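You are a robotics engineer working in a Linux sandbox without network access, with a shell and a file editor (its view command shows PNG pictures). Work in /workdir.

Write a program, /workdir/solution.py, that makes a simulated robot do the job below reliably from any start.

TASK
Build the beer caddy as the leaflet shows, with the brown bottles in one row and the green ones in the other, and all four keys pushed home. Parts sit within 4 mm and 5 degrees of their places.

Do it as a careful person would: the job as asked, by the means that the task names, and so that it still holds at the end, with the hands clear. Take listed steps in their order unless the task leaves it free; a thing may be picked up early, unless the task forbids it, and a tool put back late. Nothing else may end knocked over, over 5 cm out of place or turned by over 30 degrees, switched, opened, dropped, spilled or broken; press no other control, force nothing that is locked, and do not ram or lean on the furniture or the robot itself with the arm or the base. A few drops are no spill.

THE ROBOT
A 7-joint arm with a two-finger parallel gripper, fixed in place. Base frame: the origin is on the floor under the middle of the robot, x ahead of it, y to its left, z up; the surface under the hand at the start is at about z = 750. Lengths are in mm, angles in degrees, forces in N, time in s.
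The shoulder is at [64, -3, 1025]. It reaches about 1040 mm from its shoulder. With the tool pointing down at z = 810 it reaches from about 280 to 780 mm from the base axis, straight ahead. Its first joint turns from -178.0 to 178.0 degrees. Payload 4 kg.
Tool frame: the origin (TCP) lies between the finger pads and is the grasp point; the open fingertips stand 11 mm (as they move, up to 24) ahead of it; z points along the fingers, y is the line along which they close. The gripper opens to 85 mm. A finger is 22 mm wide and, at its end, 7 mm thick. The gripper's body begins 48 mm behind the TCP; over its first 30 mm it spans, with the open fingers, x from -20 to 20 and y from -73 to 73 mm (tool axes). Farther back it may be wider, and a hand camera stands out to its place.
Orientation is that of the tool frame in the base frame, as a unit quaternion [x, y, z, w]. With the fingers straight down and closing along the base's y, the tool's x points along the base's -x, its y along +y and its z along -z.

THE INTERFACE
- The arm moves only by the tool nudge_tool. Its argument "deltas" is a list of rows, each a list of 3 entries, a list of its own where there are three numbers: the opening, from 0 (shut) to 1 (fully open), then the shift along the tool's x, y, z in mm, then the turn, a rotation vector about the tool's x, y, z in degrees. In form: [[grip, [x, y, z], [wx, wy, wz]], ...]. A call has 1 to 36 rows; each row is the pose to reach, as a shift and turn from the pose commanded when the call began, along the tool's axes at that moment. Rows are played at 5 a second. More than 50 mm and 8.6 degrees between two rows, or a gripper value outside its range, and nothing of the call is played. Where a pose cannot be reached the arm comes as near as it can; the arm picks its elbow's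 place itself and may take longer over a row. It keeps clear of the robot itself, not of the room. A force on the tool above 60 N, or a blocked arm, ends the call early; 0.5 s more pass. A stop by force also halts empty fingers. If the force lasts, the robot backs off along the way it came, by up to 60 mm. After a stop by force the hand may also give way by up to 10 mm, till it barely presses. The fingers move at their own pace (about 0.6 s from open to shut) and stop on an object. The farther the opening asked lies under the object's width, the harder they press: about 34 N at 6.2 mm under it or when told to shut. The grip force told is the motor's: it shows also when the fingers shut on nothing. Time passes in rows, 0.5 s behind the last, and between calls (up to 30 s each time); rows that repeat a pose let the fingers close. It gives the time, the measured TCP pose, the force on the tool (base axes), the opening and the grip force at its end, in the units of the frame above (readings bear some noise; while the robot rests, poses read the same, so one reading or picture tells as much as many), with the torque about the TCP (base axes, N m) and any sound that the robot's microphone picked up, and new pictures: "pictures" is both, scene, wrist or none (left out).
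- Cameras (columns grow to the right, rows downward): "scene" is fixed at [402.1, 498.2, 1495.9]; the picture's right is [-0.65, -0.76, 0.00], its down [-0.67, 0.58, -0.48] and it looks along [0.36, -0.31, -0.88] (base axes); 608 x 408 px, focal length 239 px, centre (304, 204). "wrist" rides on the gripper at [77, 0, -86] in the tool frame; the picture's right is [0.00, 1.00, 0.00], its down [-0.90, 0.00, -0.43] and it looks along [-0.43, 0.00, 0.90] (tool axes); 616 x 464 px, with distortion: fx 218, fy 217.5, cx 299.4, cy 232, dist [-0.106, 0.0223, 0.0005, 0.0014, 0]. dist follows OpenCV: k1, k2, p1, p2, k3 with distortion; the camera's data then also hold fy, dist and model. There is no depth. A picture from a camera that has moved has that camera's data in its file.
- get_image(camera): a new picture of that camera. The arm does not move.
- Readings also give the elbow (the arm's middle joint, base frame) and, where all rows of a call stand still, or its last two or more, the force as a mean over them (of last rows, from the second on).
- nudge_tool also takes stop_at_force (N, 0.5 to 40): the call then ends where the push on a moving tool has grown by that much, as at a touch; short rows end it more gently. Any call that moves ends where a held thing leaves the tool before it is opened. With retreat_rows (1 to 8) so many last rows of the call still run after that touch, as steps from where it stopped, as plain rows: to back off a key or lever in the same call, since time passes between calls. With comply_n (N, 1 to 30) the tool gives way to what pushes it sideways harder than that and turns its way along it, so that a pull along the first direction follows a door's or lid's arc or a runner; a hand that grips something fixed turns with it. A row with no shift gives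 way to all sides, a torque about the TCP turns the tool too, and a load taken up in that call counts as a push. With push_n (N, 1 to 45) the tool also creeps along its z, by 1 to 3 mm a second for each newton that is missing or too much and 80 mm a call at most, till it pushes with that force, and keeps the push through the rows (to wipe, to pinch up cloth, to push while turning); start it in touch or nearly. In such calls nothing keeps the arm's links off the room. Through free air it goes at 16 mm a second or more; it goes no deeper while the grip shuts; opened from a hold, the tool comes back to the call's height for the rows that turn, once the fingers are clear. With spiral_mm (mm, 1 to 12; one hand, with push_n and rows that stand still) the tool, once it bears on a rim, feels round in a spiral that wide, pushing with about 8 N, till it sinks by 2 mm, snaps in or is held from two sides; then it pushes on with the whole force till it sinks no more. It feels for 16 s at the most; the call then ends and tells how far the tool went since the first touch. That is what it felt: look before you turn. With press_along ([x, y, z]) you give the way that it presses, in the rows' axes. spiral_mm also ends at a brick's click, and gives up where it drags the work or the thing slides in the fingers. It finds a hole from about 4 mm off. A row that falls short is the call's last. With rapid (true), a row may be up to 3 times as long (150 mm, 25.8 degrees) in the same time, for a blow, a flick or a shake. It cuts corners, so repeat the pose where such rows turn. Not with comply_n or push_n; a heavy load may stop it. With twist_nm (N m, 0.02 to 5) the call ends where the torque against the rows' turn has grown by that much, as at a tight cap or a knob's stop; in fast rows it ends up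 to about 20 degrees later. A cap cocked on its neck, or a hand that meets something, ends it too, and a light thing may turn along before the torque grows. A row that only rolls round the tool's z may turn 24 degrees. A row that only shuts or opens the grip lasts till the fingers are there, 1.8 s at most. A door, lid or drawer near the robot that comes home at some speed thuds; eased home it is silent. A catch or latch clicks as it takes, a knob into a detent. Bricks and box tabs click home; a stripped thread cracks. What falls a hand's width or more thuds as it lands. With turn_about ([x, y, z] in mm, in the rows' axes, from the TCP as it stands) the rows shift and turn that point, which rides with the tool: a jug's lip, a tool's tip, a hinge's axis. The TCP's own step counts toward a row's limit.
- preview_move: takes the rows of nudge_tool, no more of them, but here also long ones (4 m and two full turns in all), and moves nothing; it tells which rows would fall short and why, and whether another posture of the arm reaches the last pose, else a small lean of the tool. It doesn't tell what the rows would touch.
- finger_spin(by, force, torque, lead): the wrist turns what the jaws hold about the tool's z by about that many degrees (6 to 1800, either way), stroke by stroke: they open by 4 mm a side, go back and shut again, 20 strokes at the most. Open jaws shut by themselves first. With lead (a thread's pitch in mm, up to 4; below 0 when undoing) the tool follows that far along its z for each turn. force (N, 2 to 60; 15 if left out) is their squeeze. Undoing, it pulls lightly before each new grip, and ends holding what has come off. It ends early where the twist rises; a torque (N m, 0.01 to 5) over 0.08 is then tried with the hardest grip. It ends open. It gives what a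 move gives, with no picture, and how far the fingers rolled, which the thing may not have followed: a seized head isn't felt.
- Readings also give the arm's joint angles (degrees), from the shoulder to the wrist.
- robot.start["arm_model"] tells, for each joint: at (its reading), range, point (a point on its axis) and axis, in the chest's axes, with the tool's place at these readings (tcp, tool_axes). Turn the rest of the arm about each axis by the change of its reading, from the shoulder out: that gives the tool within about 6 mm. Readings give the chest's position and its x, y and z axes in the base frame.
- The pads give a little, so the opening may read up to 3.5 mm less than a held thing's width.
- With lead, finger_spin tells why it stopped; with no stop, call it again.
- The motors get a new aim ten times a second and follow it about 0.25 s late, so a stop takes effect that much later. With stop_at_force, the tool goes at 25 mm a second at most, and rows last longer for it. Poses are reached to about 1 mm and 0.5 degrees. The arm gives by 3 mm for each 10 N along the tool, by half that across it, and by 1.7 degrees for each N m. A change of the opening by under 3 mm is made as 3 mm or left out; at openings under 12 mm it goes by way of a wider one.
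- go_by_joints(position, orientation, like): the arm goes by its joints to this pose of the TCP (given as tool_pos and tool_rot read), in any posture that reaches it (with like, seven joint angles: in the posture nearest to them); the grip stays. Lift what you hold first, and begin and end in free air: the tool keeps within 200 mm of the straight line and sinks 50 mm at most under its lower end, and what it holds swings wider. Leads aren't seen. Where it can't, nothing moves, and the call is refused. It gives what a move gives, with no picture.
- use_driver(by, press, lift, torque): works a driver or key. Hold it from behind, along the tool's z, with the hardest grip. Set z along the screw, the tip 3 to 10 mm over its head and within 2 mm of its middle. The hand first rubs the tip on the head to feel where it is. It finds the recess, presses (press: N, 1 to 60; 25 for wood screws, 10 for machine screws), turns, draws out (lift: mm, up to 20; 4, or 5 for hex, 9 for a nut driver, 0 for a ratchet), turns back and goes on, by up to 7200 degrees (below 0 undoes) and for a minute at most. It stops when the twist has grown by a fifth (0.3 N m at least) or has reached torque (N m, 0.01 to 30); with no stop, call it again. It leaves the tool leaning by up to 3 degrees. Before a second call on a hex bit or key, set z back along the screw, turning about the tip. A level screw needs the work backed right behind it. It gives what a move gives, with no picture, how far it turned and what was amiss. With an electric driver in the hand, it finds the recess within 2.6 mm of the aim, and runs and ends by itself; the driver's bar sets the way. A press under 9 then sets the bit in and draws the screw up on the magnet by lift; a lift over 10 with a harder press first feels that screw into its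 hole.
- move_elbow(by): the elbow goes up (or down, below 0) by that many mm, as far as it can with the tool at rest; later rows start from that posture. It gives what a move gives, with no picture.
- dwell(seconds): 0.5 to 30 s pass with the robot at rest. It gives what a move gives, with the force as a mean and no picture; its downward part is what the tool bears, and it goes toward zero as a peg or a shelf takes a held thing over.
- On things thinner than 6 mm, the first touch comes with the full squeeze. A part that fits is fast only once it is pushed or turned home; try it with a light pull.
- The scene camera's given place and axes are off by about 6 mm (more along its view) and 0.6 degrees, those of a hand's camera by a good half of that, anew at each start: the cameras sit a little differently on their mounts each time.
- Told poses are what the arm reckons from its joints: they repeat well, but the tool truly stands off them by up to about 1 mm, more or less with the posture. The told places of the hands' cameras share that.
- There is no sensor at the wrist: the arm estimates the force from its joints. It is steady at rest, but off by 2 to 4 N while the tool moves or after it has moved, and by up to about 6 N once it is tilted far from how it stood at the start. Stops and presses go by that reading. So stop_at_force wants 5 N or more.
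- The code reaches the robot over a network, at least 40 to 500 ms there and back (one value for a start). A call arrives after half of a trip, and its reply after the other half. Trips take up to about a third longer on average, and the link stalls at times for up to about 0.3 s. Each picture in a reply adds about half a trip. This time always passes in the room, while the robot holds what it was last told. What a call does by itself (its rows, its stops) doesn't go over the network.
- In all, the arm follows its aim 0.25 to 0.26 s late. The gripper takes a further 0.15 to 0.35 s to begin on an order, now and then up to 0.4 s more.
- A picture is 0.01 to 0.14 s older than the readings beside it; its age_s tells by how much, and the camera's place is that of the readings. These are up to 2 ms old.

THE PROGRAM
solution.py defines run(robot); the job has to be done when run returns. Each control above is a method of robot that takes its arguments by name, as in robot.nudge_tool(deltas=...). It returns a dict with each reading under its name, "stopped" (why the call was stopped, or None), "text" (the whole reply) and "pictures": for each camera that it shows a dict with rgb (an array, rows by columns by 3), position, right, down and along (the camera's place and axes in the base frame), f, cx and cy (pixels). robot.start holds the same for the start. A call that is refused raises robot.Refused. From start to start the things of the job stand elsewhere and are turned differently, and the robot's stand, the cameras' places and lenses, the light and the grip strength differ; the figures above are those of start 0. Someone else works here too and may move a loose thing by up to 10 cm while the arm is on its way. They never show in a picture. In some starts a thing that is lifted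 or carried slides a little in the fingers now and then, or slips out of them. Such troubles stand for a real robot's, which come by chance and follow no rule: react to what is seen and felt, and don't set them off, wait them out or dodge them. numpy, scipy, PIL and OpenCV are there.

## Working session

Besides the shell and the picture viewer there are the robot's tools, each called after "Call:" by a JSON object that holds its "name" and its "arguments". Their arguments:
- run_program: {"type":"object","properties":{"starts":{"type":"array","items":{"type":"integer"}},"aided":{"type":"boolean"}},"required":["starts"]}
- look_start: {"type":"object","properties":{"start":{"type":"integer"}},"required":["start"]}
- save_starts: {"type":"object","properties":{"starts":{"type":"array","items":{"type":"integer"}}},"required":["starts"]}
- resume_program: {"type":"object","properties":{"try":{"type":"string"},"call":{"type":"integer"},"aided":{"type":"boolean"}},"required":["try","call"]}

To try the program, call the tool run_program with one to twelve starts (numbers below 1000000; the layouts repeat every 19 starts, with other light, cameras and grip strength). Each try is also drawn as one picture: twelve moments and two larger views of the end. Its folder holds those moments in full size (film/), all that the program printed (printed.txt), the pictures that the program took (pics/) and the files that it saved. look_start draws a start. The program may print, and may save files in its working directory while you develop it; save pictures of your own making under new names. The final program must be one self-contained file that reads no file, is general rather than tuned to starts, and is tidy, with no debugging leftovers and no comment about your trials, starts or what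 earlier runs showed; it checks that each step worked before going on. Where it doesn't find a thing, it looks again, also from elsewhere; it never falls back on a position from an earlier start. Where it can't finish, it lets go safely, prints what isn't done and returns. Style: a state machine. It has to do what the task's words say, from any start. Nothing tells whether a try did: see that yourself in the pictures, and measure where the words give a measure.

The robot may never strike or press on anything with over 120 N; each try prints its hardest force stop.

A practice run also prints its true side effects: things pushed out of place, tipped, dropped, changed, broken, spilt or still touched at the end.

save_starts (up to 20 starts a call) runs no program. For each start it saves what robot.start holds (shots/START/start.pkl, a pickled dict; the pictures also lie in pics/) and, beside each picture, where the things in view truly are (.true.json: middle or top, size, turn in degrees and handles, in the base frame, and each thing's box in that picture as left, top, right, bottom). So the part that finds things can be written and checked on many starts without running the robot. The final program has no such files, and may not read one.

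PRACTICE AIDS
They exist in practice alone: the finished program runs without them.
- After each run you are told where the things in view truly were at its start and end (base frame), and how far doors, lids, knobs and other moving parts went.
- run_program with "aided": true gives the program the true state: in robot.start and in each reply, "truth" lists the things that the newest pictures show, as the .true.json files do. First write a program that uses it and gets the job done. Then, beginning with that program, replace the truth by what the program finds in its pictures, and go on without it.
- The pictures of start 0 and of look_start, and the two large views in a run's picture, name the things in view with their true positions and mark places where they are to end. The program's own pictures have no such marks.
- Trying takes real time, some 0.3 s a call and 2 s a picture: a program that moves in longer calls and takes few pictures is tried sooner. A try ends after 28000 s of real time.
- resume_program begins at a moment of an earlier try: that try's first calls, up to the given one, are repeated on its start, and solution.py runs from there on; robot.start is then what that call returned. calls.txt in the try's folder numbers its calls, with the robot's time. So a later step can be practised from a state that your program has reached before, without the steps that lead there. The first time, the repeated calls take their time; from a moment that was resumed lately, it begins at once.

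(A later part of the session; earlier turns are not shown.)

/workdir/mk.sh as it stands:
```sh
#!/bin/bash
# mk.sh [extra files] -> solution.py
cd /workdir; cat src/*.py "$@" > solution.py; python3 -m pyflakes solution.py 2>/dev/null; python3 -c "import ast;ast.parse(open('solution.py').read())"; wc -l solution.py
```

```bash
cd /workdir && grep -n "plan \| q \[" runs/046_start118/detail.txt | awk '/plan green|plan brown/{c++} c>=3 && c<=5' | cut -c1-150 | sed -n 1,70p
```

```text
524:   plan brown bottle: brown bottle at [329.  255.2 853.5] tilt 0 g0 -> [ 0. 33. 26.] (0.2s)
527:   #375 rows 19 sf None p [ 349.7   67.1 1089.7] F [-0.2 -1.7 -0.4] w 52.7 q [ -7   8 -22  92   2  93  -8]
528:   #376 rows 19 sf None p [328.8 242.7 993.2] F [ 0.5 -0.8 -0.3] w 52.7 q [  12    7  -24  111   -8   55 -121]
530:   #378 rows 2 sf None p [328.9 242.7 993.4] F [ 0.4 -0.8 -0.3] w 52.7 q [  12    7  -24  111   -8   55 -121]
531:   #379 rows 8 sf 10 p [327.5 254.  944.2] F [-0.5 -0.9 -0.7] w 52.4 q [  15   12  -24  116   -6   45 -124]
532:   #380 rows 1 sf None p [327.6 254.  944.4] F [-0.9 -0.7 -1.1] w 25.9 q [  15   12  -24  116   -6   45 -124]
533:   #382 rows 7 sf 25 p [328.5 253.7 988.8] F [ 0.  -1.  -4.3] w 25.9 q [  14    8  -24  111   -8   54 -124]
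535:   #383 rows 20 sf None p [ 375.2  -93.8 1240.6] F [-0.1  0.6 -4.3] w 25.9 q [ -15   -3    8   75   -7   99 -143]
537:   #385 rows 4 sf 20 p [ 375.3  -92.8 1176.4] F [ 0.2  0.5 -4.8] w 25.9 q [ -15   -5    7   89   -6   87 -142]
540:   #387 rows 18 sf 15 p [ 385.1  -92.8 1060.9] F [ 0.3  0.4 -3.5] w 25.9 q [ -16   -3    7  108   -8   66 -140]
545:   #389 rows 3 sf 14 p [ 384.9  -94.9 1055.5] F [-0.7  0.  -5.1] w 25.9 q [ -16   -2    7  108   -8   65 -139]
546:   #390 rows 2 sf 14 p [ 385.2  -94.7 1053.8] F [-1.  -0.1 -5.5] w 25.9 q [ -16   -2    7  109   -8   64 -139]
547:   #391 rows 10 sf 14 p [ 384.9  -94.6 1045.3] F [-0.4 -0.6 -5. ] w 25.9 q [ -16   -2    7  110   -8   63 -139]
548:   #392 rows 5 sf 14 p [ 385.2  -94.5 1025.2] F [ 0.1 -0.6 -4. ] w 25.9 q [ -16   -1    7  113   -8   59 -138]
549:   #393 rows 10 sf 14 p [ 385.3  -94.9 1016.5] F [-0.1 -0.1 -4.8] w 25.9 q [ -16    0    7  114   -9   57 -137]
551:   #394 rows 14 sf 12 p [384.9 -95.  967.1] F [-0.9  0.5 -5.4] w 25.9 q [ -16    3    8  121  -11   47 -134]
552:   #395 rows 4 sf 16.0 p [385.9 -94.8 962.3] F [-0.7  0.4  1.7] w 25.9 q [ -16    4    8  121  -11   46 -134]
554:   #396 rows 2 sf None p [384.9 -94.5 962.4] F [ 0.  -1.  -3.2] w 25.9 q [ -16    4    7  121  -11   46 -134]
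556:   #397 rows 1 sf None p [384.9 -94.5 962.4] F [-0.5 -0.7 -0.7] w 52.4 q [ -16    4    7  121  -11   46 -134]
557:   #398 rows 8 sf 15 p [ 375.6  -97.  1011.4] F [-1.2  0.5 -1.8] w 52.4 q [ -16   -1    8  116   -9   56 -136]
561:   plan green bottle: green bottle at [571.2 315.6 853.5] tilt 0 g0 -> [ 65.6 -33.   26. ] (0.6s)
564:   #400 rows 11 sf None p [ 491.5  136.9 1088.5] F [ 0.2 -1.1 -1.3] w 52.4 q [   1   15  -13   83   -6   76 -124]
565:   #401 rows 11 sf None p [573.6 303.5 992.9] F [-0.9 -1.8 -1.5] w 52.4 q [  15   42  -20   58    2   78 -106]
567:   #403 rows 2 sf None p [574.4 302.9 992.6] F [-0.6 -1.7 -1. ] w 52.4 q [  15   42  -20   58    2   78 -106]
568:   #404 rows 8 sf 10 p [572.  313.6 943.5] F [ 1.4 -0.6 -0.7] w 52.4 q [  16   44  -20   63    2   71 -106]
569:   #405 rows 1 sf None p [572.  313.6 943.7] F [ 1.  -0.8 -0.6] w 26.8 q [  16   44  -20   63    2   71 -106]
570:   #407 rows 7 sf 25 p [572.6 314.2 988.8] F [-1.2 -0.5 -4.9] w 26.8 q [  17   42  -19   58    1   78 -106]
572:   #408 rows 20 sf None p [ 481.5  -77.7 1221.4] F [ 0.2 -0.7 -5.1] w 26.8 q [-26  14  -9  59 -11 102 -89]
574:   #410 rows 4 sf 20 p [ 461.9  -62.6 1175.4] F [ 0.  -0.1 -5.7] w 26.8 q [-25  13  -9  69 -10  98 -90]
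577:   #412 rows 21 sf 15 p [ 451.3  -29.7 1059.7] F [ 0.4 -0.9 -4.9] w 26.8 q [-22  11  -9  93 -11  76 -89]
582:   #414 rows 3 sf 14 p [ 451.8  -30.9 1054.8] F [ 0.8 -0.9 -5.3] w 26.8 q [-22  12  -9  93 -10  75 -90]
583:   #415 rows 2 sf 14 p [ 451.8  -30.5 1052.9] F [ 0.6 -0.6 -5.8] w 26.8 q [-21  12  -9  94 -10  75 -90]
584:   #416 rows 10 sf 14 p [ 452.2  -30.5 1044.5] F [ 0.3 -0.7 -5.1] w 26.8 q [-21  12  -9  95 -10  73 -89]
585:   #417 rows 5 sf 14 p [ 452.4  -30.9 1024.5] F [ 0.4 -0.1 -5.8] w 26.8 q [-21  13  -9  97 -10  70 -89]
586:   #418 rows 10 sf 14 p [ 452.3  -30.7 1015.1] F [-0.5  0.  -5.3] w 26.8 q [-21  13  -9  99 -10  68 -88]
588:   #419 rows 14 sf 12 p [452.1 -30.4 966.6] F [-0.4 -1.1 -4.6] w 26.8 q [-21  16  -9 104 -11  59 -87]
589:   #420 rows 4 sf 16.0 p [452.3 -30.7 962.2] F [-0.5 -0.8  2.1] w 26.8 q [-21  17  -9 105 -11  59 -86]
591:   #421 rows 2 sf None p [452.2 -30.5 962.2] F [ 0.  -0.4 -2.7] w 26.8 q [-21  17  -9 105 -11  58 -86]
593:   #422 rows 1 sf None p [452.2 -30.5 962.3] F [-0.2 -0.2  0. ] w 52.4 q [-21  17  -9 105 -11  58 -86]
594:   #423 rows 8 sf 15 p [ 449.1  -40.9 1011.4] F [-0.6 -0.5 -0.8] w 52.4 q [-22  13  -8  99 -11  68 -86]
598:   plan green bottle: green bottle at [369.  337.6 853.5] tilt 0 g0 -> [-65.6 -33.   26. ] (0.3s)
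601:   #425 rows 16 sf None p [ 416.8   79.3 1073.3] F [ 1.  -0.6 -1.1] w 52.4 q [-11  16 -28  86   3  88 -32]
602:   #426 rows 16 sf None p [ 375.7  229.7 1069.1] F [ 0.1  0.4 -2.4] w 52.4 q [  0  20 -56  87  21  85  39]
603:   #427 rows 16 sf None p [356.4 337.4 992.3] F [-0.3 -0.7 -0.8] w 52.4 q [ 11  34 -71  96  46  74  89]
604:   #428 rows elbow 49 p [356.1 337.2 992.3] q [ 34  20 -29  97  22  62 109]
606:   #430 rows 2 sf None p [356.9 338.4 992.6] F [-0.5  0.1 -1.5] w 52.4 q [ 34  20 -29  96  22  62 109]
607:   #431 rows 8 sf 10 p [367.8 338.7 944.4] F [-0.3 -0.4 -1. ] w 52.4 q [ 34  24 -27 101  26  54 106]
608:   #432 rows 1 sf None p [367.9 338.5 944.4] F [-0.2 -1.2 -1.6] w 26.8 q [ 35  24 -27 101  26  54 106]
609:   #434 rows 7 sf 25 p [367.8 338.6 989.3] F [-1.3  0.7 -6.4] w 26.8 q [ 33  21 -29  96  24  61 110]
611:   #435 rows 12 sf None p [ 385.6  189.1 1241.4] F [-0.5  0.1 -5.4] w 26.8 q [ 20   3 -21  70  14  97 114]
612:   #436 rows 12 sf None p [ 457.9 -111.2 1244.7] F [-0.5  0.1 -6. ] w 26.8 q [ -6  12   1  57  12 105 117]
614:   #438 rows 4 sf 20 p [ 463.2 -125.5 1176.6] F [ 0.7 -0.5 -5.5] w 26.8 q [ -8  11   1  72  11  92 116]
617:   #440 rows 21 sf 15 p [ 453.2 -158.8 1060.4] F [ 0.1 -1.  -4.5] w 26.8 q [-13  11   2  93  11  70 117]
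622:   #442 rows 3 sf 14 p [ 453.6 -156.7 1056. ] F [ 0.6  0.  -4.3] w 26.8 q [-12  11   2  93  11  70 117]
623:   #443 rows 2 sf 14 p [ 453.8 -156.7 1055.6] F [ 0.6  0.1 -4.3] w 26.8 q [-12  11   2  93  11  69 117]
624:   #444 rows 10 sf 14 p [ 453.6 -157.5 1045.8] F [ 0.1 -0.5 -5.2] w 26.8 q [-12  12   2  95  11  68 116]
625:   #445 rows 5 sf 14 p [ 453.7 -157.7 1025.5] F [ 0.4 -0.5 -5.4] w 26.8 q [-13  12   2  98  11  64 116]
626:   #446 rows 10 sf 14 p [ 453.7 -157.2 1016.8] F [ 0.3 -1.  -4.3] w 26.8 q [-12  13   2  99  11  62 115]
628:   #447 rows 14 sf 12 p [ 452.9 -157.2  968.1] F [ 0.4  0.5 -5.4] w 26.8 q [-10  16   5 105  11  54 114]
629:   #448 rows 4 sf 16.0 p [ 453.3 -157.5  962.7] F [ 0.7  0.2 -1.5] w 26.8 q [-10  16   5 105  11  53 114]
631:   #449 rows 2 sf None p [ 453.  -156.7  962.7] F [ 0.9  0.  -4.8] w 26.8 q [-10  16   5 105  11  53 114]
633:   #450 rows 1 sf None p [ 453.2 -156.8  963.1] F [ 0.3 -0.4 -0.5] w 52.4 q [-10  16   5 105  11  53 114]
634:   #451 rows 8 sf 15 p [ 450.9 -146.7 1012.2] F [-0.1 -2.2 -0.9] w 52.4 q [-10  12   4 100  11  62 114]
```

```bash
cd /workdir && ./mk.sh && python3 unused.py; awk 'length>120' solution.py | head; grep -c "dev only" solution.py; wc -l solution.py; diff <(cat final_044.py.txt) solution.py; ls
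```

```text
2818 solution.py
const _
top run
local edges {'eye'}
local __init__ {'spin', 'grasp'}
0
2818 solution.py
1700c1700
<     to rest.
---
>     to rest, and `toll` what speaks against that place.
1702a1703,1704
>     toll = 0.0
> 
1957c1959
<             clearance = (on_tray if lifted else space).clearance(spot + ring, 100, False)
---
>             clearance = (on_tray if lifted else space).clearance(spot + ring, 50 if small else 100, False)
1959,1960c1961,1962
<                 cost = abs(norm(spot[:2]) - 540) / 150 + norm(spot - thing.middle) / 400 - clearance / 40
<                 offers.append((cost + 1.5 * ramp(world.table.distance(spot[None])[0], -120, -40), spot))
---
>                 cost = abs(norm(spot[:2]) - 540) / 150 + norm(spot - thing.middle) / 250 - clearance / 40
>                 offers.append((cost + 2 * ramp(world.table.distance(spot[None])[0], -120, -40), spot))
1973c1975
< def rest_steps(thing, spot):
---
> def rest_steps(thing, spot, rank):
1982a1985
>             steps[-1].toll = 0.4 * rank
1989,1991c1992,1996
<     """Steps that take a key or bottle out of the way."""
<     return [step for spot in free_spots(world, thing) for step in rest_steps(thing, spot)
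<             if thing.kind is key_kind or tilt_of(step.way[-1]) < 45]
---
>     """Steps that take a key or bottle out of the way. It is best stood up, as it can then go straight to its seat."""
>     steps = [step for rank, spot in enumerate(free_spots(world, thing)) for step in rest_steps(thing, spot, rank)]
>     for step in steps:
>         step.toll += 2.5 * (tilt_of(step.rest) > 45)
>     return [step for step in steps if thing.kind is key_kind or tilt_of(step.rest) < 45]
2020,2021c2025,2026
<                 cost, grasp = shared_grasp([source, target], best[0] - 0.4 * tried)
<                 cost += 0.4 * tried
---
>                 cost, grasp = shared_grasp([source, target], best[0] - step.toll)
>                 cost += step.toll
2051c2056,2057
<             return [slots] + [slots + targets(rest_steps(thing, spot)) for spot in free_spots(world, thing)]
---
>             return [slots] + [slots + targets(rest_steps(thing, spot, rank))
>                               for rank, spot in enumerate(free_spots(world, thing), 1)]
2201c2207
<     the table, the load is kept low and off its edge, so that it would not fall far."""
---
>     the table, the load is kept low and off its edge if it can be, so that it would not fall far."""
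2220c2226
<     for effort in efforts + [(14, 120, False), (7, 200, False)]:
---
>     for effort in efforts + [(14, 120, False)] + [(7, 200, False)] * (table is None):
2229c2235
<     return None
---
>     return None if table is None else route(start, roll, goal, space, opening, load)
cal.pkl
collect.py
colours.pkl
d.sh
dbg.py
dev.py
dr.py
drop.py
e1.py
e10.py
e2.py
e3.py
e4.py
e5.py
e6.py
e7.py
e8.py
e9.py
ed.py
final_044.py.txt
fl.py
geo.py
gt0.pkl
gt1.pkl
hl.py
holds.py
hs.pkl
hs.py
keycols.pkl
lib0.py
mk.sh
mkd.sh
mkhs.py
mkres.py
mont.py
mount0.npy
o0.txt
o1.txt
o2.txt
pics
rs.sh
runs
shots
show.py
sl1.py
sl2.py
slides.pkl
so.py
solution.py
sq.py
sq2.py
src
src_025
src_026
src_027
src_028
src_031
src_033
src_036
src_037
src_044
st.py
start0
sv
sv.py
t.sh
t1.py
t10.py
t11.py
t12.py
t13.py
t14.py
t15.py
t16.py
t17.py
t18.py
t19.py
t2.py
t20.py
t21.py
t22.py
t23.py
t24.py
t25.py
t26.py
t27.py
t28.py
t29.py
t3.py
t30.py
t31.py
t32.py
t33.py
t34.py
t35.py
t36.py
t37.py
t38.py
t39.py
t4.py
t40.py
t41.pkl
t41.py
t42.py
t43.py
t44.py
t45.py
t46.py
t47.py
t48.py
t49.py
t5.py
t50.py
t51.py
t51_0.pkl
t51_1.pkl
t52.py
t53.py
t54.py
t55.py
t56.py
t57.py
t58.py
t59.py
t6.py
t60.py
t61.py
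t62.py
t63.py
t64.py
t65.py
t66.py
t67.py
t68.py
t69.py
t7.py
t70.py
t71.py
t72.py
t73.py
t74.py
t75.py
t76.py
t77.py
t78.py
t78_0.pkl
t78_1.pkl
t79.py
t8.py
t80.py
t81.py
t82.py
t83.py
t84.py
t85.py
t86.py
t87.py
t88.py
t9.py
tl.py
unused.py
up.py
v
worlds.pkl
wrap.py
xp.py
```

```bash
cd /workdir && rm -rf src_047 && cp -r src src_047 && cp solution.py final_047.py.txt && grep -n -i -E "trial|earlier run|start [0-9]|debug|TODO|open\(|pickle|truth|np\.load|imwrite|practice" solution.py | head -20; grep -n "print(" solution.py; sed -n 1,60p solution.py
```

```text
581:        def misses(trial):
582:            placed = {view: layout(trial, view) for view in views}
583:            correction = mount(trial) if mount else None
2269:                print("Trouble:", trouble)
2273:            print("Not done:", ", ".join(job[0].title for job in self.jobs[self.done:]))
2742:            print("Not done well: the", thing.kind.name, "seems to be off its place")
import copy
import functools
import itertools

import cv2
import numpy as np
from scipy import ndimage
from scipy.sparse import csgraph
from scipy.spatial import ConvexHull
from scipy.spatial.transform import Rotation

TABLE = 750.0
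BOARD = 8.0
UP = np.array([0.0, 0.0, 1.0])


# ---------------------------------------------------------------- poses (4 x 4, mm, degrees)

def shift(x=0.0, y=0.0, z=0.0):
    T = np.eye(4)
    T[:3, 3] = x, y, z
    return T


def turn(x=0.0, y=0.0, z=0.0):
    T = np.eye(4)
    T[:3, :3] = cv2.Rodrigues(np.radians([x, y, z]))[0]
    return T


def inv(T):
    out = np.eye(4)
    out[:3, :3] = T[:3, :3].T
    out[:3, 3] = -T[:3, :3].T @ T[:3, 3]
    return out


def carry(T, points):
    return np.asarray(points, float) @ T[:3, :3].T + T[:3, 3]


def screw(v):
    return shift(*v[:3]) @ turn(*v[3:])


def unscrew(T):
    return np.r_[T[:3, 3], Rotation.from_matrix(T[:3, :3]).as_rotvec(degrees=True)]


def flat(x, y, z, yaw):
    return shift(x, y, z) @ turn(z=yaw)


def yaw_of(T):
    return np.degrees(np.arctan2(T[1, 0], T[0, 0]))


def levelled(T):
    """The pose, standing on the table."""
    return flat(T[0, 3], T[1, 3], TABLE, yaw_of(T))
```

Call:
{"name": "run_program", "arguments": {"starts": [126,127,128,129,130,131,132,133,134,135,136,137]}}

```text
start 126: the program ran to its end; ended at 1637 s after 670 calls; force stops 0; side effects: none; picture: runs/047_start126/film.png
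truly, at the start (base frame, mm): caddy floor middle [575.0, -36.0, 763.0], turned 1.0 degrees; caddy end middle [515.0, -487.0, 892.0], turned -90.0 degrees; caddy side middle [515.0, -399.0, 798.0], turned 0.0 degrees; short divider middle [435.0, -267.0, 788.0], turned -90.0 degrees; caddy end middle [515.0, -443.0, 892.0], turned -90.0 degrees; caddy side middle [515.0, -355.0, 798.0], turned 0.0 degrees; short divider middle [595.0, -267.0, 788.0], turned -90.0 degrees; long divider middle [515.0, -311.0, 790.0], turned 0.0 degrees; caddy handle middle [512.0, 226.0, 778.0], turned -5.0 degrees; wedge key middle [505.0, 173.0, 780.0], turned -122.0 degrees; wedge key middle [417.0, 114.0, 757.0], turned 44.0 degrees; wedge key middle [604.0, 179.0, 780.0], turned -62.0 degrees; wedge key middle [747.0, 141.0, 772.0], turned 140.0 degrees; amber ale bottle middle [397.0, 299.0, 853.0], turned 28.0 degrees; amber ale bottle middle [517.0, 295.0, 853.0], turned -95.0 degrees; amber ale bottle middle [634.0, 281.0, 853.0], turned -35.0 degrees
truly, at the end (base frame, mm): caddy floor middle [497.0, -50.0, 763.0], turned 79.0 degrees; caddy end middle [478.0, -151.0, 884.0], turned -101.0 degrees; caddy side middle [564.0, -63.0, 825.0], turned 79.0 degrees; short divider middle [491.0, -82.0, 806.0], turned -100.0 degrees; caddy end middle [516.0, 50.0, 884.0], turned -101.0 degrees; caddy side middle [431.0, -38.0, 825.0], turned 79.0 degrees; short divider middle [504.0, -18.0, 806.0], turned -101.0 degrees; long divider middle [497.0, -50.0, 803.0], turned 79.0 degrees; caddy handle middle [497.0, -51.0, 996.0], turned -100.0 degrees; wedge key middle [519.0, 64.0, 776.0], turned -101.0 degrees; wedge key middle [477.0, -165.0, 1004.0], turned 80.0 degrees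; wedge key middle [518.0, 63.0, 1004.0], turned -101.0 degrees; wedge key middle [475.0, -164.0, 776.0], turned 80.0 degrees; amber ale bottle middle [467.0, -46.0, 871.0], turned -12.0 degrees; amber ale bottle middle [476.0, 20.0, 871.0], turned -135.0 degrees; amber ale bottle middle [452.0, -108.0, 871.0], turned -90.0 degrees

start 127: the program ran to its end; ended at 1352 s after 591 calls; force stops 0; side effects: none; picture: runs/047_start127/film.png
truly, at the start (base frame, mm): caddy floor middle [552.0, 49.0, 763.0], turned 16.0 degrees; caddy end middle [544.0, -333.0, 892.0], turned -85.0 degrees; caddy side middle [537.0, -245.0, 798.0], turned 5.0 degrees; short divider middle [446.0, -120.0, 788.0], turned -85.0 degrees; caddy end middle [540.0, -289.0, 892.0], turned -85.0 degrees; caddy side middle [533.0, -202.0, 798.0], turned 5.0 degrees; short divider middle [605.0, -107.0, 788.0], turned -85.0 degrees; long divider middle [529.0, -158.0, 790.0], turned 5.0 degrees; caddy handle middle [526.0, 360.0, 778.0], turned -5.0 degrees; wedge key middle [498.0, 294.0, 782.0], turned -128.0 degrees; wedge key middle [360.0, 441.0, 772.0], turned -80.0 degrees; wedge key middle [352.0, 316.0, 763.0], turned -9.0 degrees; wedge key middle [747.0, 288.0, 772.0], turned -14.0 degrees; amber ale bottle middle [418.0, 453.0, 853.0], turned -15.0 degrees; amber ale bottle middle [532.0, 428.0, 853.0], turned -95.0 degrees; amber ale bottle middle [622.0, 430.0, 853.0], turned 127.0 degrees
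truly, at the end (base frame, mm): caddy floor middle [446.0, 92.0, 763.0], turned 90.0 degrees; caddy end middle [445.0, -11.0, 884.0], turned -90.0 degrees; caddy side middle [378.0, 91.0, 825.0], turned 90.0 degrees; short divider middle [446.0, 59.0, 806.0], turned -89.0 degrees; caddy end middle [446.0, 194.0, 884.0], turned -90.0 degrees; caddy side middle [513.0, 91.0, 825.0], turned 90.0 degrees; short divider middle [446.0, 125.0, 806.0], turned -90.0 degrees; caddy handle middle [445.0, 92.0, 996.0], turned 90.0 degrees; wedge key middle [446.0, -24.0, 776.0], turned 90.0 degrees; wedge key middle [445.0, -24.0, 1004.0], turned 89.0 degrees; amber ale bottle middle [412.0, 158.0, 871.0], turned -46.0 degrees; amber ale bottle middle [413.0, 27.0, 871.0], turned -135.0 degrees; amber ale bottle middle [414.0, 90.0, 871.0], turned 112.0 degrees; pale ale bottle middle [480.0, 156.0, 871.0], turned -129.0 degrees; pale ale bottle middle [479.0, 28.0, 871.0], turned -122.0 degrees; pale ale bottle middle [481.0, 92.0, 871.0], turned -65.0 degrees

start 128: the program ran to its end; ended at 1558 s after 670 calls; force stops 0; side effects: none; picture: runs/047_start128/film.png
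truly, at the start (base frame, mm): caddy floor middle [548.0, 17.0, 763.0], turned 92.0 degrees; caddy end middle [566.0, -422.0, 892.0], turned -85.0 degrees; caddy side middle [559.0, -334.0, 798.0], turned 5.0 degrees; short divider middle [469.0, -209.0, 788.0], turned -85.0 degrees; caddy end middle [562.0, -378.0, 892.0], turned -85.0 degrees; caddy side middle [555.0, -290.0, 798.0], turned 5.0 degrees; short divider middle [628.0, -196.0, 788.0], turned -85.0 degrees; long divider middle [552.0, -247.0, 790.0], turned 5.0 degrees; caddy handle middle [530.0, 271.0, 778.0], turned 0.0 degrees; wedge key middle [400.0, 175.0, 762.0], turned 6.0 degrees; wedge key middle [451.0, 200.0, 780.0], turned -137.0 degrees; wedge key middle [532.0, 208.0, 780.0], turned -170.0 degrees; wedge key middle [717.0, 221.0, 757.0], turned -22.0 degrees; amber ale bottle middle [385.0, 355.0, 853.0], turned 81.0 degrees; amber ale bottle middle [530.0, 340.0, 853.0], turned -90.0 degrees; amber ale bottle middle [635.0, 340.0, 853.0], turned -90.0 degrees
truly, at the end (base frame, mm): caddy floor middle [522.0, 1.0, 763.0], turned 91.0 degrees; caddy end middle [523.0, -101.0, 884.0], turned -89.0 degrees; caddy side middle [590.0, 1.0, 825.0], turned 91.0 degrees; short divider middle [523.0, -32.0, 806.0], turned -89.0 degrees; caddy end middle [521.0, 103.0, 884.0], turned -89.0 degrees; caddy side middle [455.0, 0.0, 825.0], turned 91.0 degrees; short divider middle [522.0, 34.0, 806.0], turned -90.0 degrees; long divider middle [522.0, 1.0, 803.0], turned 91.0 degrees; caddy handle middle [523.0, 1.0, 996.0], turned 91.0 degrees; wedge key middle [524.0, -115.0, 1004.0], turned 91.0 degrees; wedge key middle [523.0, -115.0, 776.0], turned -90.0 degrees; wedge key middle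 [521.0, 116.0, 1004.0], turned 91.0 degrees; amber ale bottle middle [489.0, -66.0, 871.0], turned 21.0 degrees; amber ale bottle middle [490.0, 65.0, 871.0], turned -120.0 degrees; amber ale bottle middle [489.0, 1.0, 871.0], turned -119.0 degrees; pale ale bottle middle [555.0, 65.0, 871.0], turned -138.0 degrees

start 129: the program ran to its end; ended at 1584 s after 629 calls; force stops 0; side effects: none; picture: runs/047_start129/film.png
truly, at the start (base frame, mm): caddy floor middle [473.0, 92.0, 763.0], turned 165.0 degrees; caddy end middle [480.0, -380.0, 892.0], turned -90.0 degrees; caddy side middle [480.0, -292.0, 798.0], turned 0.0 degrees; short divider middle [400.0, -160.0, 788.0], turned -90.0 degrees; caddy end middle [480.0, -336.0, 892.0], turned -90.0 degrees; caddy side middle [480.0, -248.0, 798.0], turned 0.0 degrees; short divider middle [560.0, -160.0, 788.0], turned -90.0 degrees; long divider middle [480.0, -204.0, 790.0], turned 0.0 degrees; caddy handle middle [465.0, 330.0, 778.0], turned -3.0 degrees; wedge key middle [315.0, 204.0, 757.0], turned -59.0 degrees; wedge key middle [429.0, 243.0, 772.0], turned 80.0 degrees; wedge key middle [387.0, 257.0, 780.0], turned -26.0 degrees; wedge key middle [644.0, 219.0, 772.0], turned 54.0 degrees; amber ale bottle middle [375.0, 394.0, 853.0], turned -108.0 degrees; amber ale bottle middle [469.0, 399.0, 853.0], turned -93.0 degrees; amber ale bottle middle [545.0, 390.0, 853.0], turned -157.0 degrees
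truly, at the end (base frame, mm): caddy floor middle [447.0, 59.0, 763.0], turned -90.0 degrees; caddy end middle [448.0, 161.0, 884.0], turned -90.0 degrees; caddy side middle [514.0, 58.0, 825.0], turned 89.0 degrees; short divider middle [447.0, 92.0, 806.0], turned -90.0 degrees; caddy end middle [446.0, -43.0, 884.0], turned -90.0 degrees; caddy side middle [379.0, 59.0, 825.0], turned 90.0 degrees; short divider middle [447.0, 26.0, 806.0], turned -91.0 degrees; caddy handle middle [447.0, 58.0, 996.0], turned -90.0 degrees; wedge key middle [446.0, -58.0, 1004.0], turned -91.0 degrees; wedge key middle [448.0, 174.0, 1004.0], turned 90.0 degrees; wedge key middle [446.0, -57.0, 776.0], turned 90.0 degrees; amber ale bottle middle [481.0, 58.0, 871.0], turned -153.0 degrees; amber ale bottle middle [480.0, -7.0, 871.0], turned -138.0 degrees; amber ale bottle middle [481.0, 124.0, 871.0], turned 172.0 degrees; pale ale bottle middle [413.0, -6.0, 871.0], turned -112.0 degrees; pale ale bottle middle [413.0, 125.0, 871.0], turned 174.0 degrees
Trouble: it found no way there; nothing moved

start 130: the program ran to its end; ended at 1502 s after 640 calls; force stops 0; side effects: none; picture: runs/047_start130/film.png
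truly, at the start (base frame, mm): caddy floor middle [606.0, -30.0, 763.0], turned 24.0 degrees; caddy end middle [611.0, -452.0, 892.0], turned -85.0 degrees; caddy side middle [604.0, -365.0, 798.0], turned 5.0 degrees; short divider middle [513.0, -240.0, 788.0], turned -85.0 degrees; caddy end middle [607.0, -409.0, 892.0], turned -85.0 degrees; caddy side middle [600.0, -321.0, 798.0], turned 5.0 degrees; short divider middle [672.0, -226.0, 788.0], turned -85.0 degrees; long divider middle [596.0, -277.0, 790.0], turned 5.0 degrees; caddy handle middle [580.0, 230.0, 778.0], turned -3.0 degrees; wedge key middle [392.0, 172.0, 757.0], turned 17.0 degrees; wedge key middle [535.0, 156.0, 782.0], turned 117.0 degrees; wedge key middle [584.0, 192.0, 780.0], turned 172.0 degrees; wedge key middle [722.0, 126.0, 772.0], turned 90.0 degrees; amber ale bottle middle [478.0, 304.0, 853.0], turned -93.0 degrees; amber ale bottle middle [618.0, 285.0, 853.0], turned -1.0 degrees; amber ale bottle middle [688.0, 293.0, 853.0], turned -93.0 degrees
truly, at the end (base frame, mm): caddy floor middle [497.0, -30.0, 763.0], turned 90.0 degrees; caddy end middle [497.0, -131.0, 884.0], turned -90.0 degrees; caddy side middle [565.0, -29.0, 825.0], turned -90.0 degrees; short divider middle [497.0, 3.0, 806.0], turned -91.0 degrees; caddy end middle [497.0, 73.0, 884.0], turned -90.0 degrees; caddy side middle [429.0, -29.0, 825.0], turned 90.0 degrees; short divider middle [497.0, -63.0, 806.0], turned -88.0 degrees; long divider middle [497.0, -30.0, 803.0], turned 90.0 degrees; caddy handle middle [497.0, -28.0, 996.0], turned -90.0 degrees; wedge key middle [497.0, -144.0, 1004.0], turned 90.0 degrees; wedge key middle [497.0, 87.0, 1004.0], turned -90.0 degrees; wedge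 key middle [497.0, -146.0, 776.0], turned 90.0 degrees; wedge key middle [497.0, 86.0, 776.0], turned -90.0 degrees; amber ale bottle middle [463.0, 36.0, 871.0], turned -123.0 degrees; amber ale bottle middle [461.0, -94.0, 871.0], turned -30.0 degrees; amber ale bottle middle [464.0, -29.0, 871.0], turned -123.0 degrees
Trouble: the floor is not where it was

start 131: the program ran to its end; ended at 1425 s after 588 calls; force stops 0; side effects: none; picture: runs/047_start131/film.png
truly, at the start (base frame, mm): caddy floor middle [465.0, -90.0, 763.0], turned -1.0 degrees; caddy end middle [561.0, -534.0, 892.0], turned -85.0 degrees; caddy side middle [553.0, -447.0, 798.0], turned 5.0 degrees; short divider middle [461.0, -323.0, 788.0], turned -85.0 degrees; caddy end middle [557.0, -491.0, 892.0], turned -85.0 degrees; caddy side middle [549.0, -403.0, 798.0], turned 5.0 degrees; short divider middle [620.0, -308.0, 788.0], turned -85.0 degrees; long divider middle [545.0, -359.0, 790.0], turned 5.0 degrees; caddy handle middle [535.0, 181.0, 778.0], turned 1.0 degrees; wedge key middle [417.0, 124.0, 782.0], turned -89.0 degrees; wedge key middle [376.0, 252.0, 780.0], turned 26.0 degrees; wedge key middle [514.0, 102.0, 780.0], turned -35.0 degrees; wedge key middle [660.0, 71.0, 772.0], turned -169.0 degrees; amber ale bottle middle [429.0, 247.0, 853.0], turned -89.0 degrees; amber ale bottle middle [534.0, 250.0, 853.0], turned -89.0 degrees; amber ale bottle middle [639.0, 252.0, 853.0], turned -89.0 degrees
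truly, at the end (base frame, mm): caddy floor middle [445.0, -97.0, 763.0], turned -90.0 degrees; caddy end middle [444.0, 5.0, 884.0], turned -90.0 degrees; caddy side middle [377.0, -97.0, 825.0], turned 90.0 degrees; caddy end middle [445.0, -199.0, 884.0], turned -90.0 degrees; caddy side middle [512.0, -97.0, 825.0], turned 90.0 degrees; caddy handle middle [445.0, -96.0, 996.0], turned 90.0 degrees; wedge key middle [444.0, 19.0, 1004.0], turned -90.0 degrees; wedge key middle [446.0, -213.0, 1004.0], turned -90.0 degrees; wedge key middle [445.0, -213.0, 776.0], turned -89.0 degrees; wedge key middle [444.0, 19.0, 776.0], turned -90.0 degrees; amber ale bottle middle [477.0, -162.0, 871.0], turned -148.0 degrees; amber ale bottle middle [479.0, -96.0, 871.0], turned -117.0 degrees; amber ale bottle middle [477.0, -32.0, 871.0], turned -88.0 degrees; pale ale bottle middle [411.0, -32.0, 871.0], turned -148.0 degrees; pale ale bottle middle [411.0, -161.0, 871.0], turned 48.0 degrees; pale ale bottle middle [411.0, -96.0, 871.0], turned -86.0 degrees

start 132: the program ran to its end; ended at 1709 s after 678 calls; force stops 0; side effects: none; picture: runs/047_start132/film.png
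truly, at the start (base frame, mm): caddy floor middle [635.0, 54.0, 763.0], turned 81.0 degrees; caddy end middle [561.0, -381.0, 892.0], turned -92.0 degrees; caddy side middle [564.0, -293.0, 798.0], turned -2.0 degrees; short divider middle [488.0, -159.0, 788.0], turned -92.0 degrees; caddy end middle [562.0, -337.0, 892.0], turned -92.0 degrees; caddy side middle [565.0, -249.0, 798.0], turned -2.0 degrees; short divider middle [648.0, -164.0, 788.0], turned -92.0 degrees; long divider middle [567.0, -205.0, 790.0], turned -2.0 degrees; caddy handle middle [589.0, 316.0, 778.0], turned -4.0 degrees; wedge key middle [592.0, 198.0, 757.0], turned -91.0 degrees; wedge key middle [516.0, 195.0, 761.0], turned -7.0 degrees; wedge key middle [407.0, 308.0, 772.0], turned -171.0 degrees; wedge key middle [791.0, 362.0, 772.0], turned 24.0 degrees; amber ale bottle middle [508.0, 377.0, 853.0], turned 171.0 degrees; amber ale bottle middle [624.0, 381.0, 853.0], turned -94.0 degrees; amber ale bottle middle [698.0, 378.0, 853.0], turned -94.0 degrees
truly, at the end (base frame, mm): caddy floor middle [499.0, 50.0, 763.0], turned 90.0 degrees; caddy end middle [499.0, -52.0, 884.0], turned -90.0 degrees; caddy side middle [567.0, 50.0, 825.0], turned 90.0 degrees; short divider middle [500.0, 17.0, 806.0], turned -89.0 degrees; caddy end middle [499.0, 152.0, 884.0], turned -90.0 degrees; caddy side middle [431.0, 50.0, 825.0], turned -90.0 degrees; short divider middle [499.0, 83.0, 806.0], turned -90.0 degrees; long divider middle [499.0, 50.0, 803.0], turned -90.0 degrees; caddy handle middle [499.0, 49.0, 996.0], turned 90.0 degrees; wedge key middle [498.0, -66.0, 1004.0], turned -90.0 degrees; wedge key middle [499.0, -66.0, 776.0], turned -90.0 degrees; wedge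 key middle [498.0, 165.0, 1004.0], turned 90.0 degrees; amber ale bottle middle [466.0, 116.0, 871.0], turned 140.0 degrees; amber ale bottle middle [466.0, -15.0, 871.0], turned -153.0 degrees; amber ale bottle middle [467.0, 50.0, 871.0], turned -93.0 degrees; pale ale bottle middle [533.0, 116.0, 871.0], turned 21.0 degrees

start 133: the program ran to its end; ended at 1787 s after 781 calls; force stops 0; side effects: none; picture: runs/047_start133/film.png
truly, at the start (base frame, mm): caddy floor middle [512.0, 131.0, 763.0], turned 25.0 degrees; caddy end middle [528.0, -337.0, 892.0], turned -95.0 degrees; caddy side middle [536.0, -250.0, 798.0], turned -5.0 degrees; short divider middle [468.0, -111.0, 788.0], turned -95.0 degrees; caddy end middle [532.0, -294.0, 892.0], turned -95.0 degrees; caddy side middle [540.0, -206.0, 798.0], turned -5.0 degrees; short divider middle [627.0, -125.0, 788.0], turned -95.0 degrees; long divider middle [544.0, -162.0, 790.0], turned -5.0 degrees; caddy handle middle [528.0, 378.0, 778.0], turned 1.0 degrees; wedge key middle [545.0, 341.0, 780.0], turned 67.0 degrees; wedge key middle [439.0, 284.0, 772.0], turned -126.0 degrees; wedge key middle [448.0, 329.0, 780.0], turned 47.0 degrees; wedge key middle [717.0, 402.0, 772.0], turned -33.0 degrees; amber ale bottle middle [447.0, 447.0, 853.0], turned -144.0 degrees; amber ale bottle middle [527.0, 447.0, 853.0], turned -89.0 degrees; amber ale bottle middle [632.0, 448.0, 853.0], turned -89.0 degrees
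truly, at the end (base frame, mm): caddy floor middle [525.0, 100.0, 763.0], turned 81.0 degrees; caddy end middle [509.0, -1.0, 884.0], turned -99.0 degrees; caddy side middle [458.0, 111.0, 825.0], turned -99.0 degrees; short divider middle [519.0, 68.0, 806.0], turned -99.0 degrees; caddy end middle [541.0, 201.0, 884.0], turned -99.0 degrees; caddy side middle [592.0, 89.0, 825.0], turned 81.0 degrees; short divider middle [530.0, 133.0, 806.0], turned -99.0 degrees; long divider middle [525.0, 101.0, 803.0], turned 81.0 degrees; caddy handle middle [525.0, 101.0, 996.0], turned 81.0 degrees; wedge key middle [506.0, -14.0, 1004.0], turned -99.0 degrees; wedge key middle [506.0, -14.0, 776.0], turned 81.0 degrees; amber ale bottle middle [502.0, 171.0, 871.0], turned -178.0 degrees; amber ale bottle middle [480.0, 41.0, 871.0], turned -158.0 degrees; amber ale bottle middle [492.0, 106.0, 871.0], turned -113.0 degrees; pale ale bottle middle [568.0, 160.0, 871.0], turned -151.0 degrees; pale ale bottle middle [546.0, 32.0, 871.0], turned 123.0 degrees
Trouble: the part does not go in
Trouble: the part is stuck
Trouble: the part is stuck

start 134: the program ran to its end; ended at 1521 s after 639 calls; force stops 0; side effects: none; picture: runs/047_start134/film.png
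truly, at the start (base frame, mm): caddy floor middle [518.0, -25.0, 763.0], turned -30.0 degrees; caddy end middle [487.0, -414.0, 892.0], turned -85.0 degrees; caddy side middle [480.0, -327.0, 798.0], turned 5.0 degrees; short divider middle [390.0, -202.0, 788.0], turned -85.0 degrees; caddy end middle [484.0, -371.0, 892.0], turned -85.0 degrees; caddy side middle [477.0, -283.0, 798.0], turned 5.0 degrees; short divider middle [549.0, -189.0, 788.0], turned -85.0 degrees; long divider middle [473.0, -239.0, 790.0], turned 5.0 degrees; caddy handle middle [502.0, 276.0, 778.0], turned -1.0 degrees; wedge key middle [573.0, 315.0, 780.0], turned 153.0 degrees; wedge key middle [336.0, 255.0, 772.0], turned 88.0 degrees; wedge key middle [572.0, 163.0, 757.0], turned -53.0 degrees; wedge key middle [621.0, 170.0, 772.0], turned -37.0 degrees; amber ale bottle middle [407.0, 338.0, 853.0], turned -74.0 degrees; amber ale bottle middle [503.0, 345.0, 853.0], turned -91.0 degrees; amber ale bottle middle [639.0, 344.0, 853.0], turned 72.0 degrees
truly, at the end (base frame, mm): caddy floor middle [420.0, 12.0, 763.0], turned -90.0 degrees; caddy end middle [421.0, -90.0, 884.0], turned -90.0 degrees; caddy side middle [353.0, 11.0, 825.0], turned 90.0 degrees; short divider middle [421.0, -21.0, 806.0], turned -90.0 degrees; caddy end middle [420.0, 114.0, 884.0], turned -90.0 degrees; caddy side middle [488.0, 12.0, 825.0], turned 90.0 degrees; short divider middle [420.0, 45.0, 806.0], turned -93.0 degrees; long divider middle [420.0, 12.0, 803.0], turned 90.0 degrees; caddy handle middle [421.0, 12.0, 996.0], turned -90.0 degrees; wedge key middle [421.0, -104.0, 1004.0], turned -90.0 degrees; wedge key middle [421.0, -104.0, 776.0], turned 90.0 degrees; wedge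 key middle [420.0, 128.0, 1004.0], turned -90.0 degrees; amber ale bottle middle [388.0, -54.0, 871.0], turned -118.0 degrees; amber ale bottle middle [386.0, 78.0, 871.0], turned -120.0 degrees; amber ale bottle middle [388.0, 13.0, 871.0], turned 42.0 degrees; pale ale bottle middle [453.0, 75.0, 871.0], turned -139.0 degrees

start 135: the program ran to its end; ended at 1946 s after 736 calls; force stops 0; side effects: none; picture: runs/047_start135/film.png
truly, at the start (base frame, mm): caddy floor middle [513.0, -92.0, 763.0], turned 36.0 degrees; caddy end middle [506.0, -487.0, 892.0], turned -88.0 degrees; caddy side middle [502.0, -399.0, 798.0], turned 2.0 degrees; short divider middle [418.0, -270.0, 788.0], turned -88.0 degrees; caddy end middle [504.0, -443.0, 892.0], turned -88.0 degrees; caddy side middle [501.0, -355.0, 798.0], turned 2.0 degrees; short divider middle [578.0, -265.0, 788.0], turned -88.0 degrees; long divider middle [499.0, -311.0, 790.0], turned 2.0 degrees; caddy handle middle [480.0, 221.0, 778.0], turned 0.0 degrees; wedge key middle [564.0, 116.0, 761.0], turned 20.0 degrees; wedge key middle [398.0, 186.0, 780.0], turned 94.0 degrees; wedge key middle [520.0, 167.0, 782.0], turned -90.0 degrees; wedge key middle [637.0, 116.0, 772.0], turned 5.0 degrees; amber ale bottle middle [375.0, 290.0, 853.0], turned -90.0 degrees; amber ale bottle middle [480.0, 290.0, 853.0], turned -90.0 degrees; amber ale bottle middle [762.0, 296.0, 777.0], turned 84.0 degrees
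truly, at the end (base frame, mm): caddy floor middle [445.0, -58.0, 763.0], turned 91.0 degrees; caddy end middle [447.0, -160.0, 884.0], turned -89.0 degrees; caddy side middle [513.0, -56.0, 825.0], turned 91.0 degrees; caddy end middle [443.0, 44.0, 884.0], turned -89.0 degrees; caddy side middle [377.0, -59.0, 825.0], turned 91.0 degrees; caddy handle middle [445.0, -56.0, 996.0], turned 91.0 degrees; wedge key middle [443.0, 60.0, 1004.0], turned -89.0 degrees; wedge key middle [447.0, -173.0, 1004.0], turned 91.0 degrees; wedge key middle [448.0, -174.0, 776.0], turned -89.0 degrees; amber ale bottle middle [411.0, 7.0, 871.0], turned -134.0 degrees; amber ale bottle middle [414.0, -123.0, 871.0], turned -134.0 degrees; amber ale bottle middle [413.0, -58.0, 871.0], turned 124.0 degrees; pale ale bottle middle [479.0, -121.0, 871.0], turned 46.0 degrees; pale ale bottle middle [478.0, 8.0, 871.0], turned -134.0 degrees; pale ale bottle middle [479.0, -57.0, 871.0], turned -36.0 degrees
Trouble: the brown bottle is not where it was

start 136: the program ran to its end; ended at 2129 s after 762 calls; force stops 0; side effects: none; picture: runs/047_start136/film.png
truly, at the start (base frame, mm): caddy floor middle [611.0, 6.0, 763.0], turned -172.0 degrees; caddy end middle [563.0, -405.0, 892.0], turned -96.0 degrees; caddy side middle [571.0, -318.0, 798.0], turned -6.0 degrees; short divider middle [505.0, -178.0, 788.0], turned -96.0 degrees; caddy end middle [567.0, -361.0, 892.0], turned -96.0 degrees; caddy side middle [576.0, -274.0, 798.0], turned -6.0 degrees; short divider middle [664.0, -194.0, 788.0], turned -96.0 degrees; long divider middle [580.0, -230.0, 790.0], turned -6.0 degrees; caddy handle middle [580.0, 279.0, 778.0], turned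 -2.0 degrees; wedge key middle [588.0, 206.0, 780.0], turned -179.0 degrees; wedge key middle [483.0, 160.0, 757.0], turned 117.0 degrees; wedge key middle [659.0, 200.0, 769.0], turned 72.0 degrees; wedge key middle [732.0, 197.0, 780.0], turned -82.0 degrees; amber ale bottle middle [478.0, 352.0, 853.0], turned -92.0 degrees; amber ale bottle middle [604.0, 338.0, 853.0], turned -96.0 degrees; amber ale bottle middle [704.0, 352.0, 853.0], turned -39.0 degrees
truly, at the end (base frame, mm): caddy floor middle [522.0, 16.0, 763.0], turned -100.0 degrees; caddy end middle [505.0, -83.0, 884.0], turned -100.0 degrees; caddy side middle [589.0, 5.0, 825.0], turned 80.0 degrees; short divider middle [528.0, 49.0, 806.0], turned -100.0 degrees; caddy end middle [540.0, 117.0, 884.0], turned -100.0 degrees; caddy side middle [456.0, 28.0, 825.0], turned -100.0 degrees; short divider middle [516.0, -16.0, 806.0], turned -100.0 degrees; long divider middle [522.0, 17.0, 803.0], turned -100.0 degrees; caddy handle middle [522.0, 16.0, 996.0], turned 80.0 degrees; wedge key middle [502.0, -98.0, 776.0], turned -100.0 degrees; wedge key middle [542.0, 130.0, 1004.0], turned 80.0 degrees; wedge key middle [502.0, -97.0, 1004.0], turned 80.0 degrees; amber ale bottle middle [478.0, -42.0, 871.0], turned -132.0 degrees; amber ale bottle middle [500.0, 87.0, 871.0], turned -120.0 degrees; amber ale bottle middle [490.0, 21.0, 871.0], turned -49.0 degrees; pale ale bottle middle [566.0, 75.0, 871.0], turned -42.0 degrees
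Trouble: the fingers missed the key
Trouble: the arm was stopped on its way

start 137: the program ran to its end; ended at 1570 s after 607 calls; force stops 0; side effects: none; picture: runs/047_start137/film.png
truly, at the start (base frame, mm): caddy floor middle [527.0, -99.0, 763.0], turned 92.0 degrees; caddy end middle [481.0, -526.0, 892.0], turned -88.0 degrees; caddy side middle [479.0, -438.0, 798.0], turned 2.0 degrees; short divider middle [395.0, -308.0, 788.0], turned -88.0 degrees; caddy end middle [480.0, -482.0, 892.0], turned -88.0 degrees; caddy side middle [478.0, -394.0, 798.0], turned 2.0 degrees; short divider middle [555.0, -304.0, 788.0], turned -88.0 degrees; long divider middle [476.0, -350.0, 790.0], turned 2.0 degrees; caddy handle middle [473.0, 183.0, 778.0], turned 0.0 degrees; wedge key middle [353.0, 129.0, 782.0], turned -90.0 degrees; wedge key middle [550.0, 248.0, 780.0], turned -172.0 degrees; wedge key middle [395.0, 103.0, 780.0], turned 107.0 degrees; wedge key middle [659.0, 149.0, 772.0], turned -94.0 degrees; amber ale bottle middle [328.0, 256.0, 853.0], turned 160.0 degrees; amber ale bottle middle [473.0, 252.0, 853.0], turned -90.0 degrees; amber ale bottle middle [551.0, 110.0, 853.0], turned -54.0 degrees
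truly, at the end (base frame, mm): caddy floor middle [420.0, -93.0, 763.0], turned 91.0 degrees; caddy end middle [422.0, -195.0, 884.0], turned -89.0 degrees; caddy side middle [488.0, -92.0, 825.0], turned 91.0 degrees; caddy end middle [418.0, 9.0, 884.0], turned -89.0 degrees; caddy side middle [352.0, -95.0, 825.0], turned 91.0 degrees; long divider middle [420.0, -93.0, 803.0], turned 91.0 degrees; caddy handle middle [420.0, -92.0, 996.0], turned 91.0 degrees; wedge key middle [418.0, 24.0, 1004.0], turned -89.0 degrees; wedge key middle [422.0, -208.0, 1004.0], turned 91.0 degrees; wedge key middle [423.0, -209.0, 776.0], turned 92.0 degrees; wedge key middle [417.0, 23.0, 776.0], turned -89.0 degrees; amber ale bottle middle [388.0, -158.0, 871.0], turned 101.0 degrees; amber ale bottle middle [388.0, -94.0, 871.0], turned -150.0 degrees; amber ale bottle middle [385.0, -29.0, 871.0], turned -83.0 degrees; pale ale bottle middle [455.0, -157.0, 871.0], turned -164.0 degrees; pale ale bottle middle [452.0, -94.0, 871.0], turned -149.0 degrees
```

```bash
cd /workdir && ls runs/047_start133 runs/047_start133/film && cmp solution.py final_047.py.txt && echo same; for s in 126 127 128 129 130 131 132 133 134 135 136 137; do echo "== $s"; cat runs/047_start$s/printed.txt; done
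```

```text
runs/047_start133:
calls.txt
film
film.png
pics
printed.txt
solution.py

runs/047_start133/film:
00_0s.png
01_64s.png
02_123s.png
03_182s.png
04_257s.png
05_421s.png
06_583s.png
07_899s.png
08_1068s.png
09_1254s.png
10_1549s.png
11_1787s.png
same
== 126
== 127
== 128
== 129
Trouble: it found no way there; nothing moved
== 130
Trouble: the floor is not where it was
== 131
== 132
== 133
Trouble: the part does not go in
Trouble: the part is stuck
Trouble: the part is stuck
== 134
== 135
Trouble: the brown bottle is not where it was
== 136
Trouble: the fingers missed the key
Trouble: the arm was stopped on its way
== 137
```

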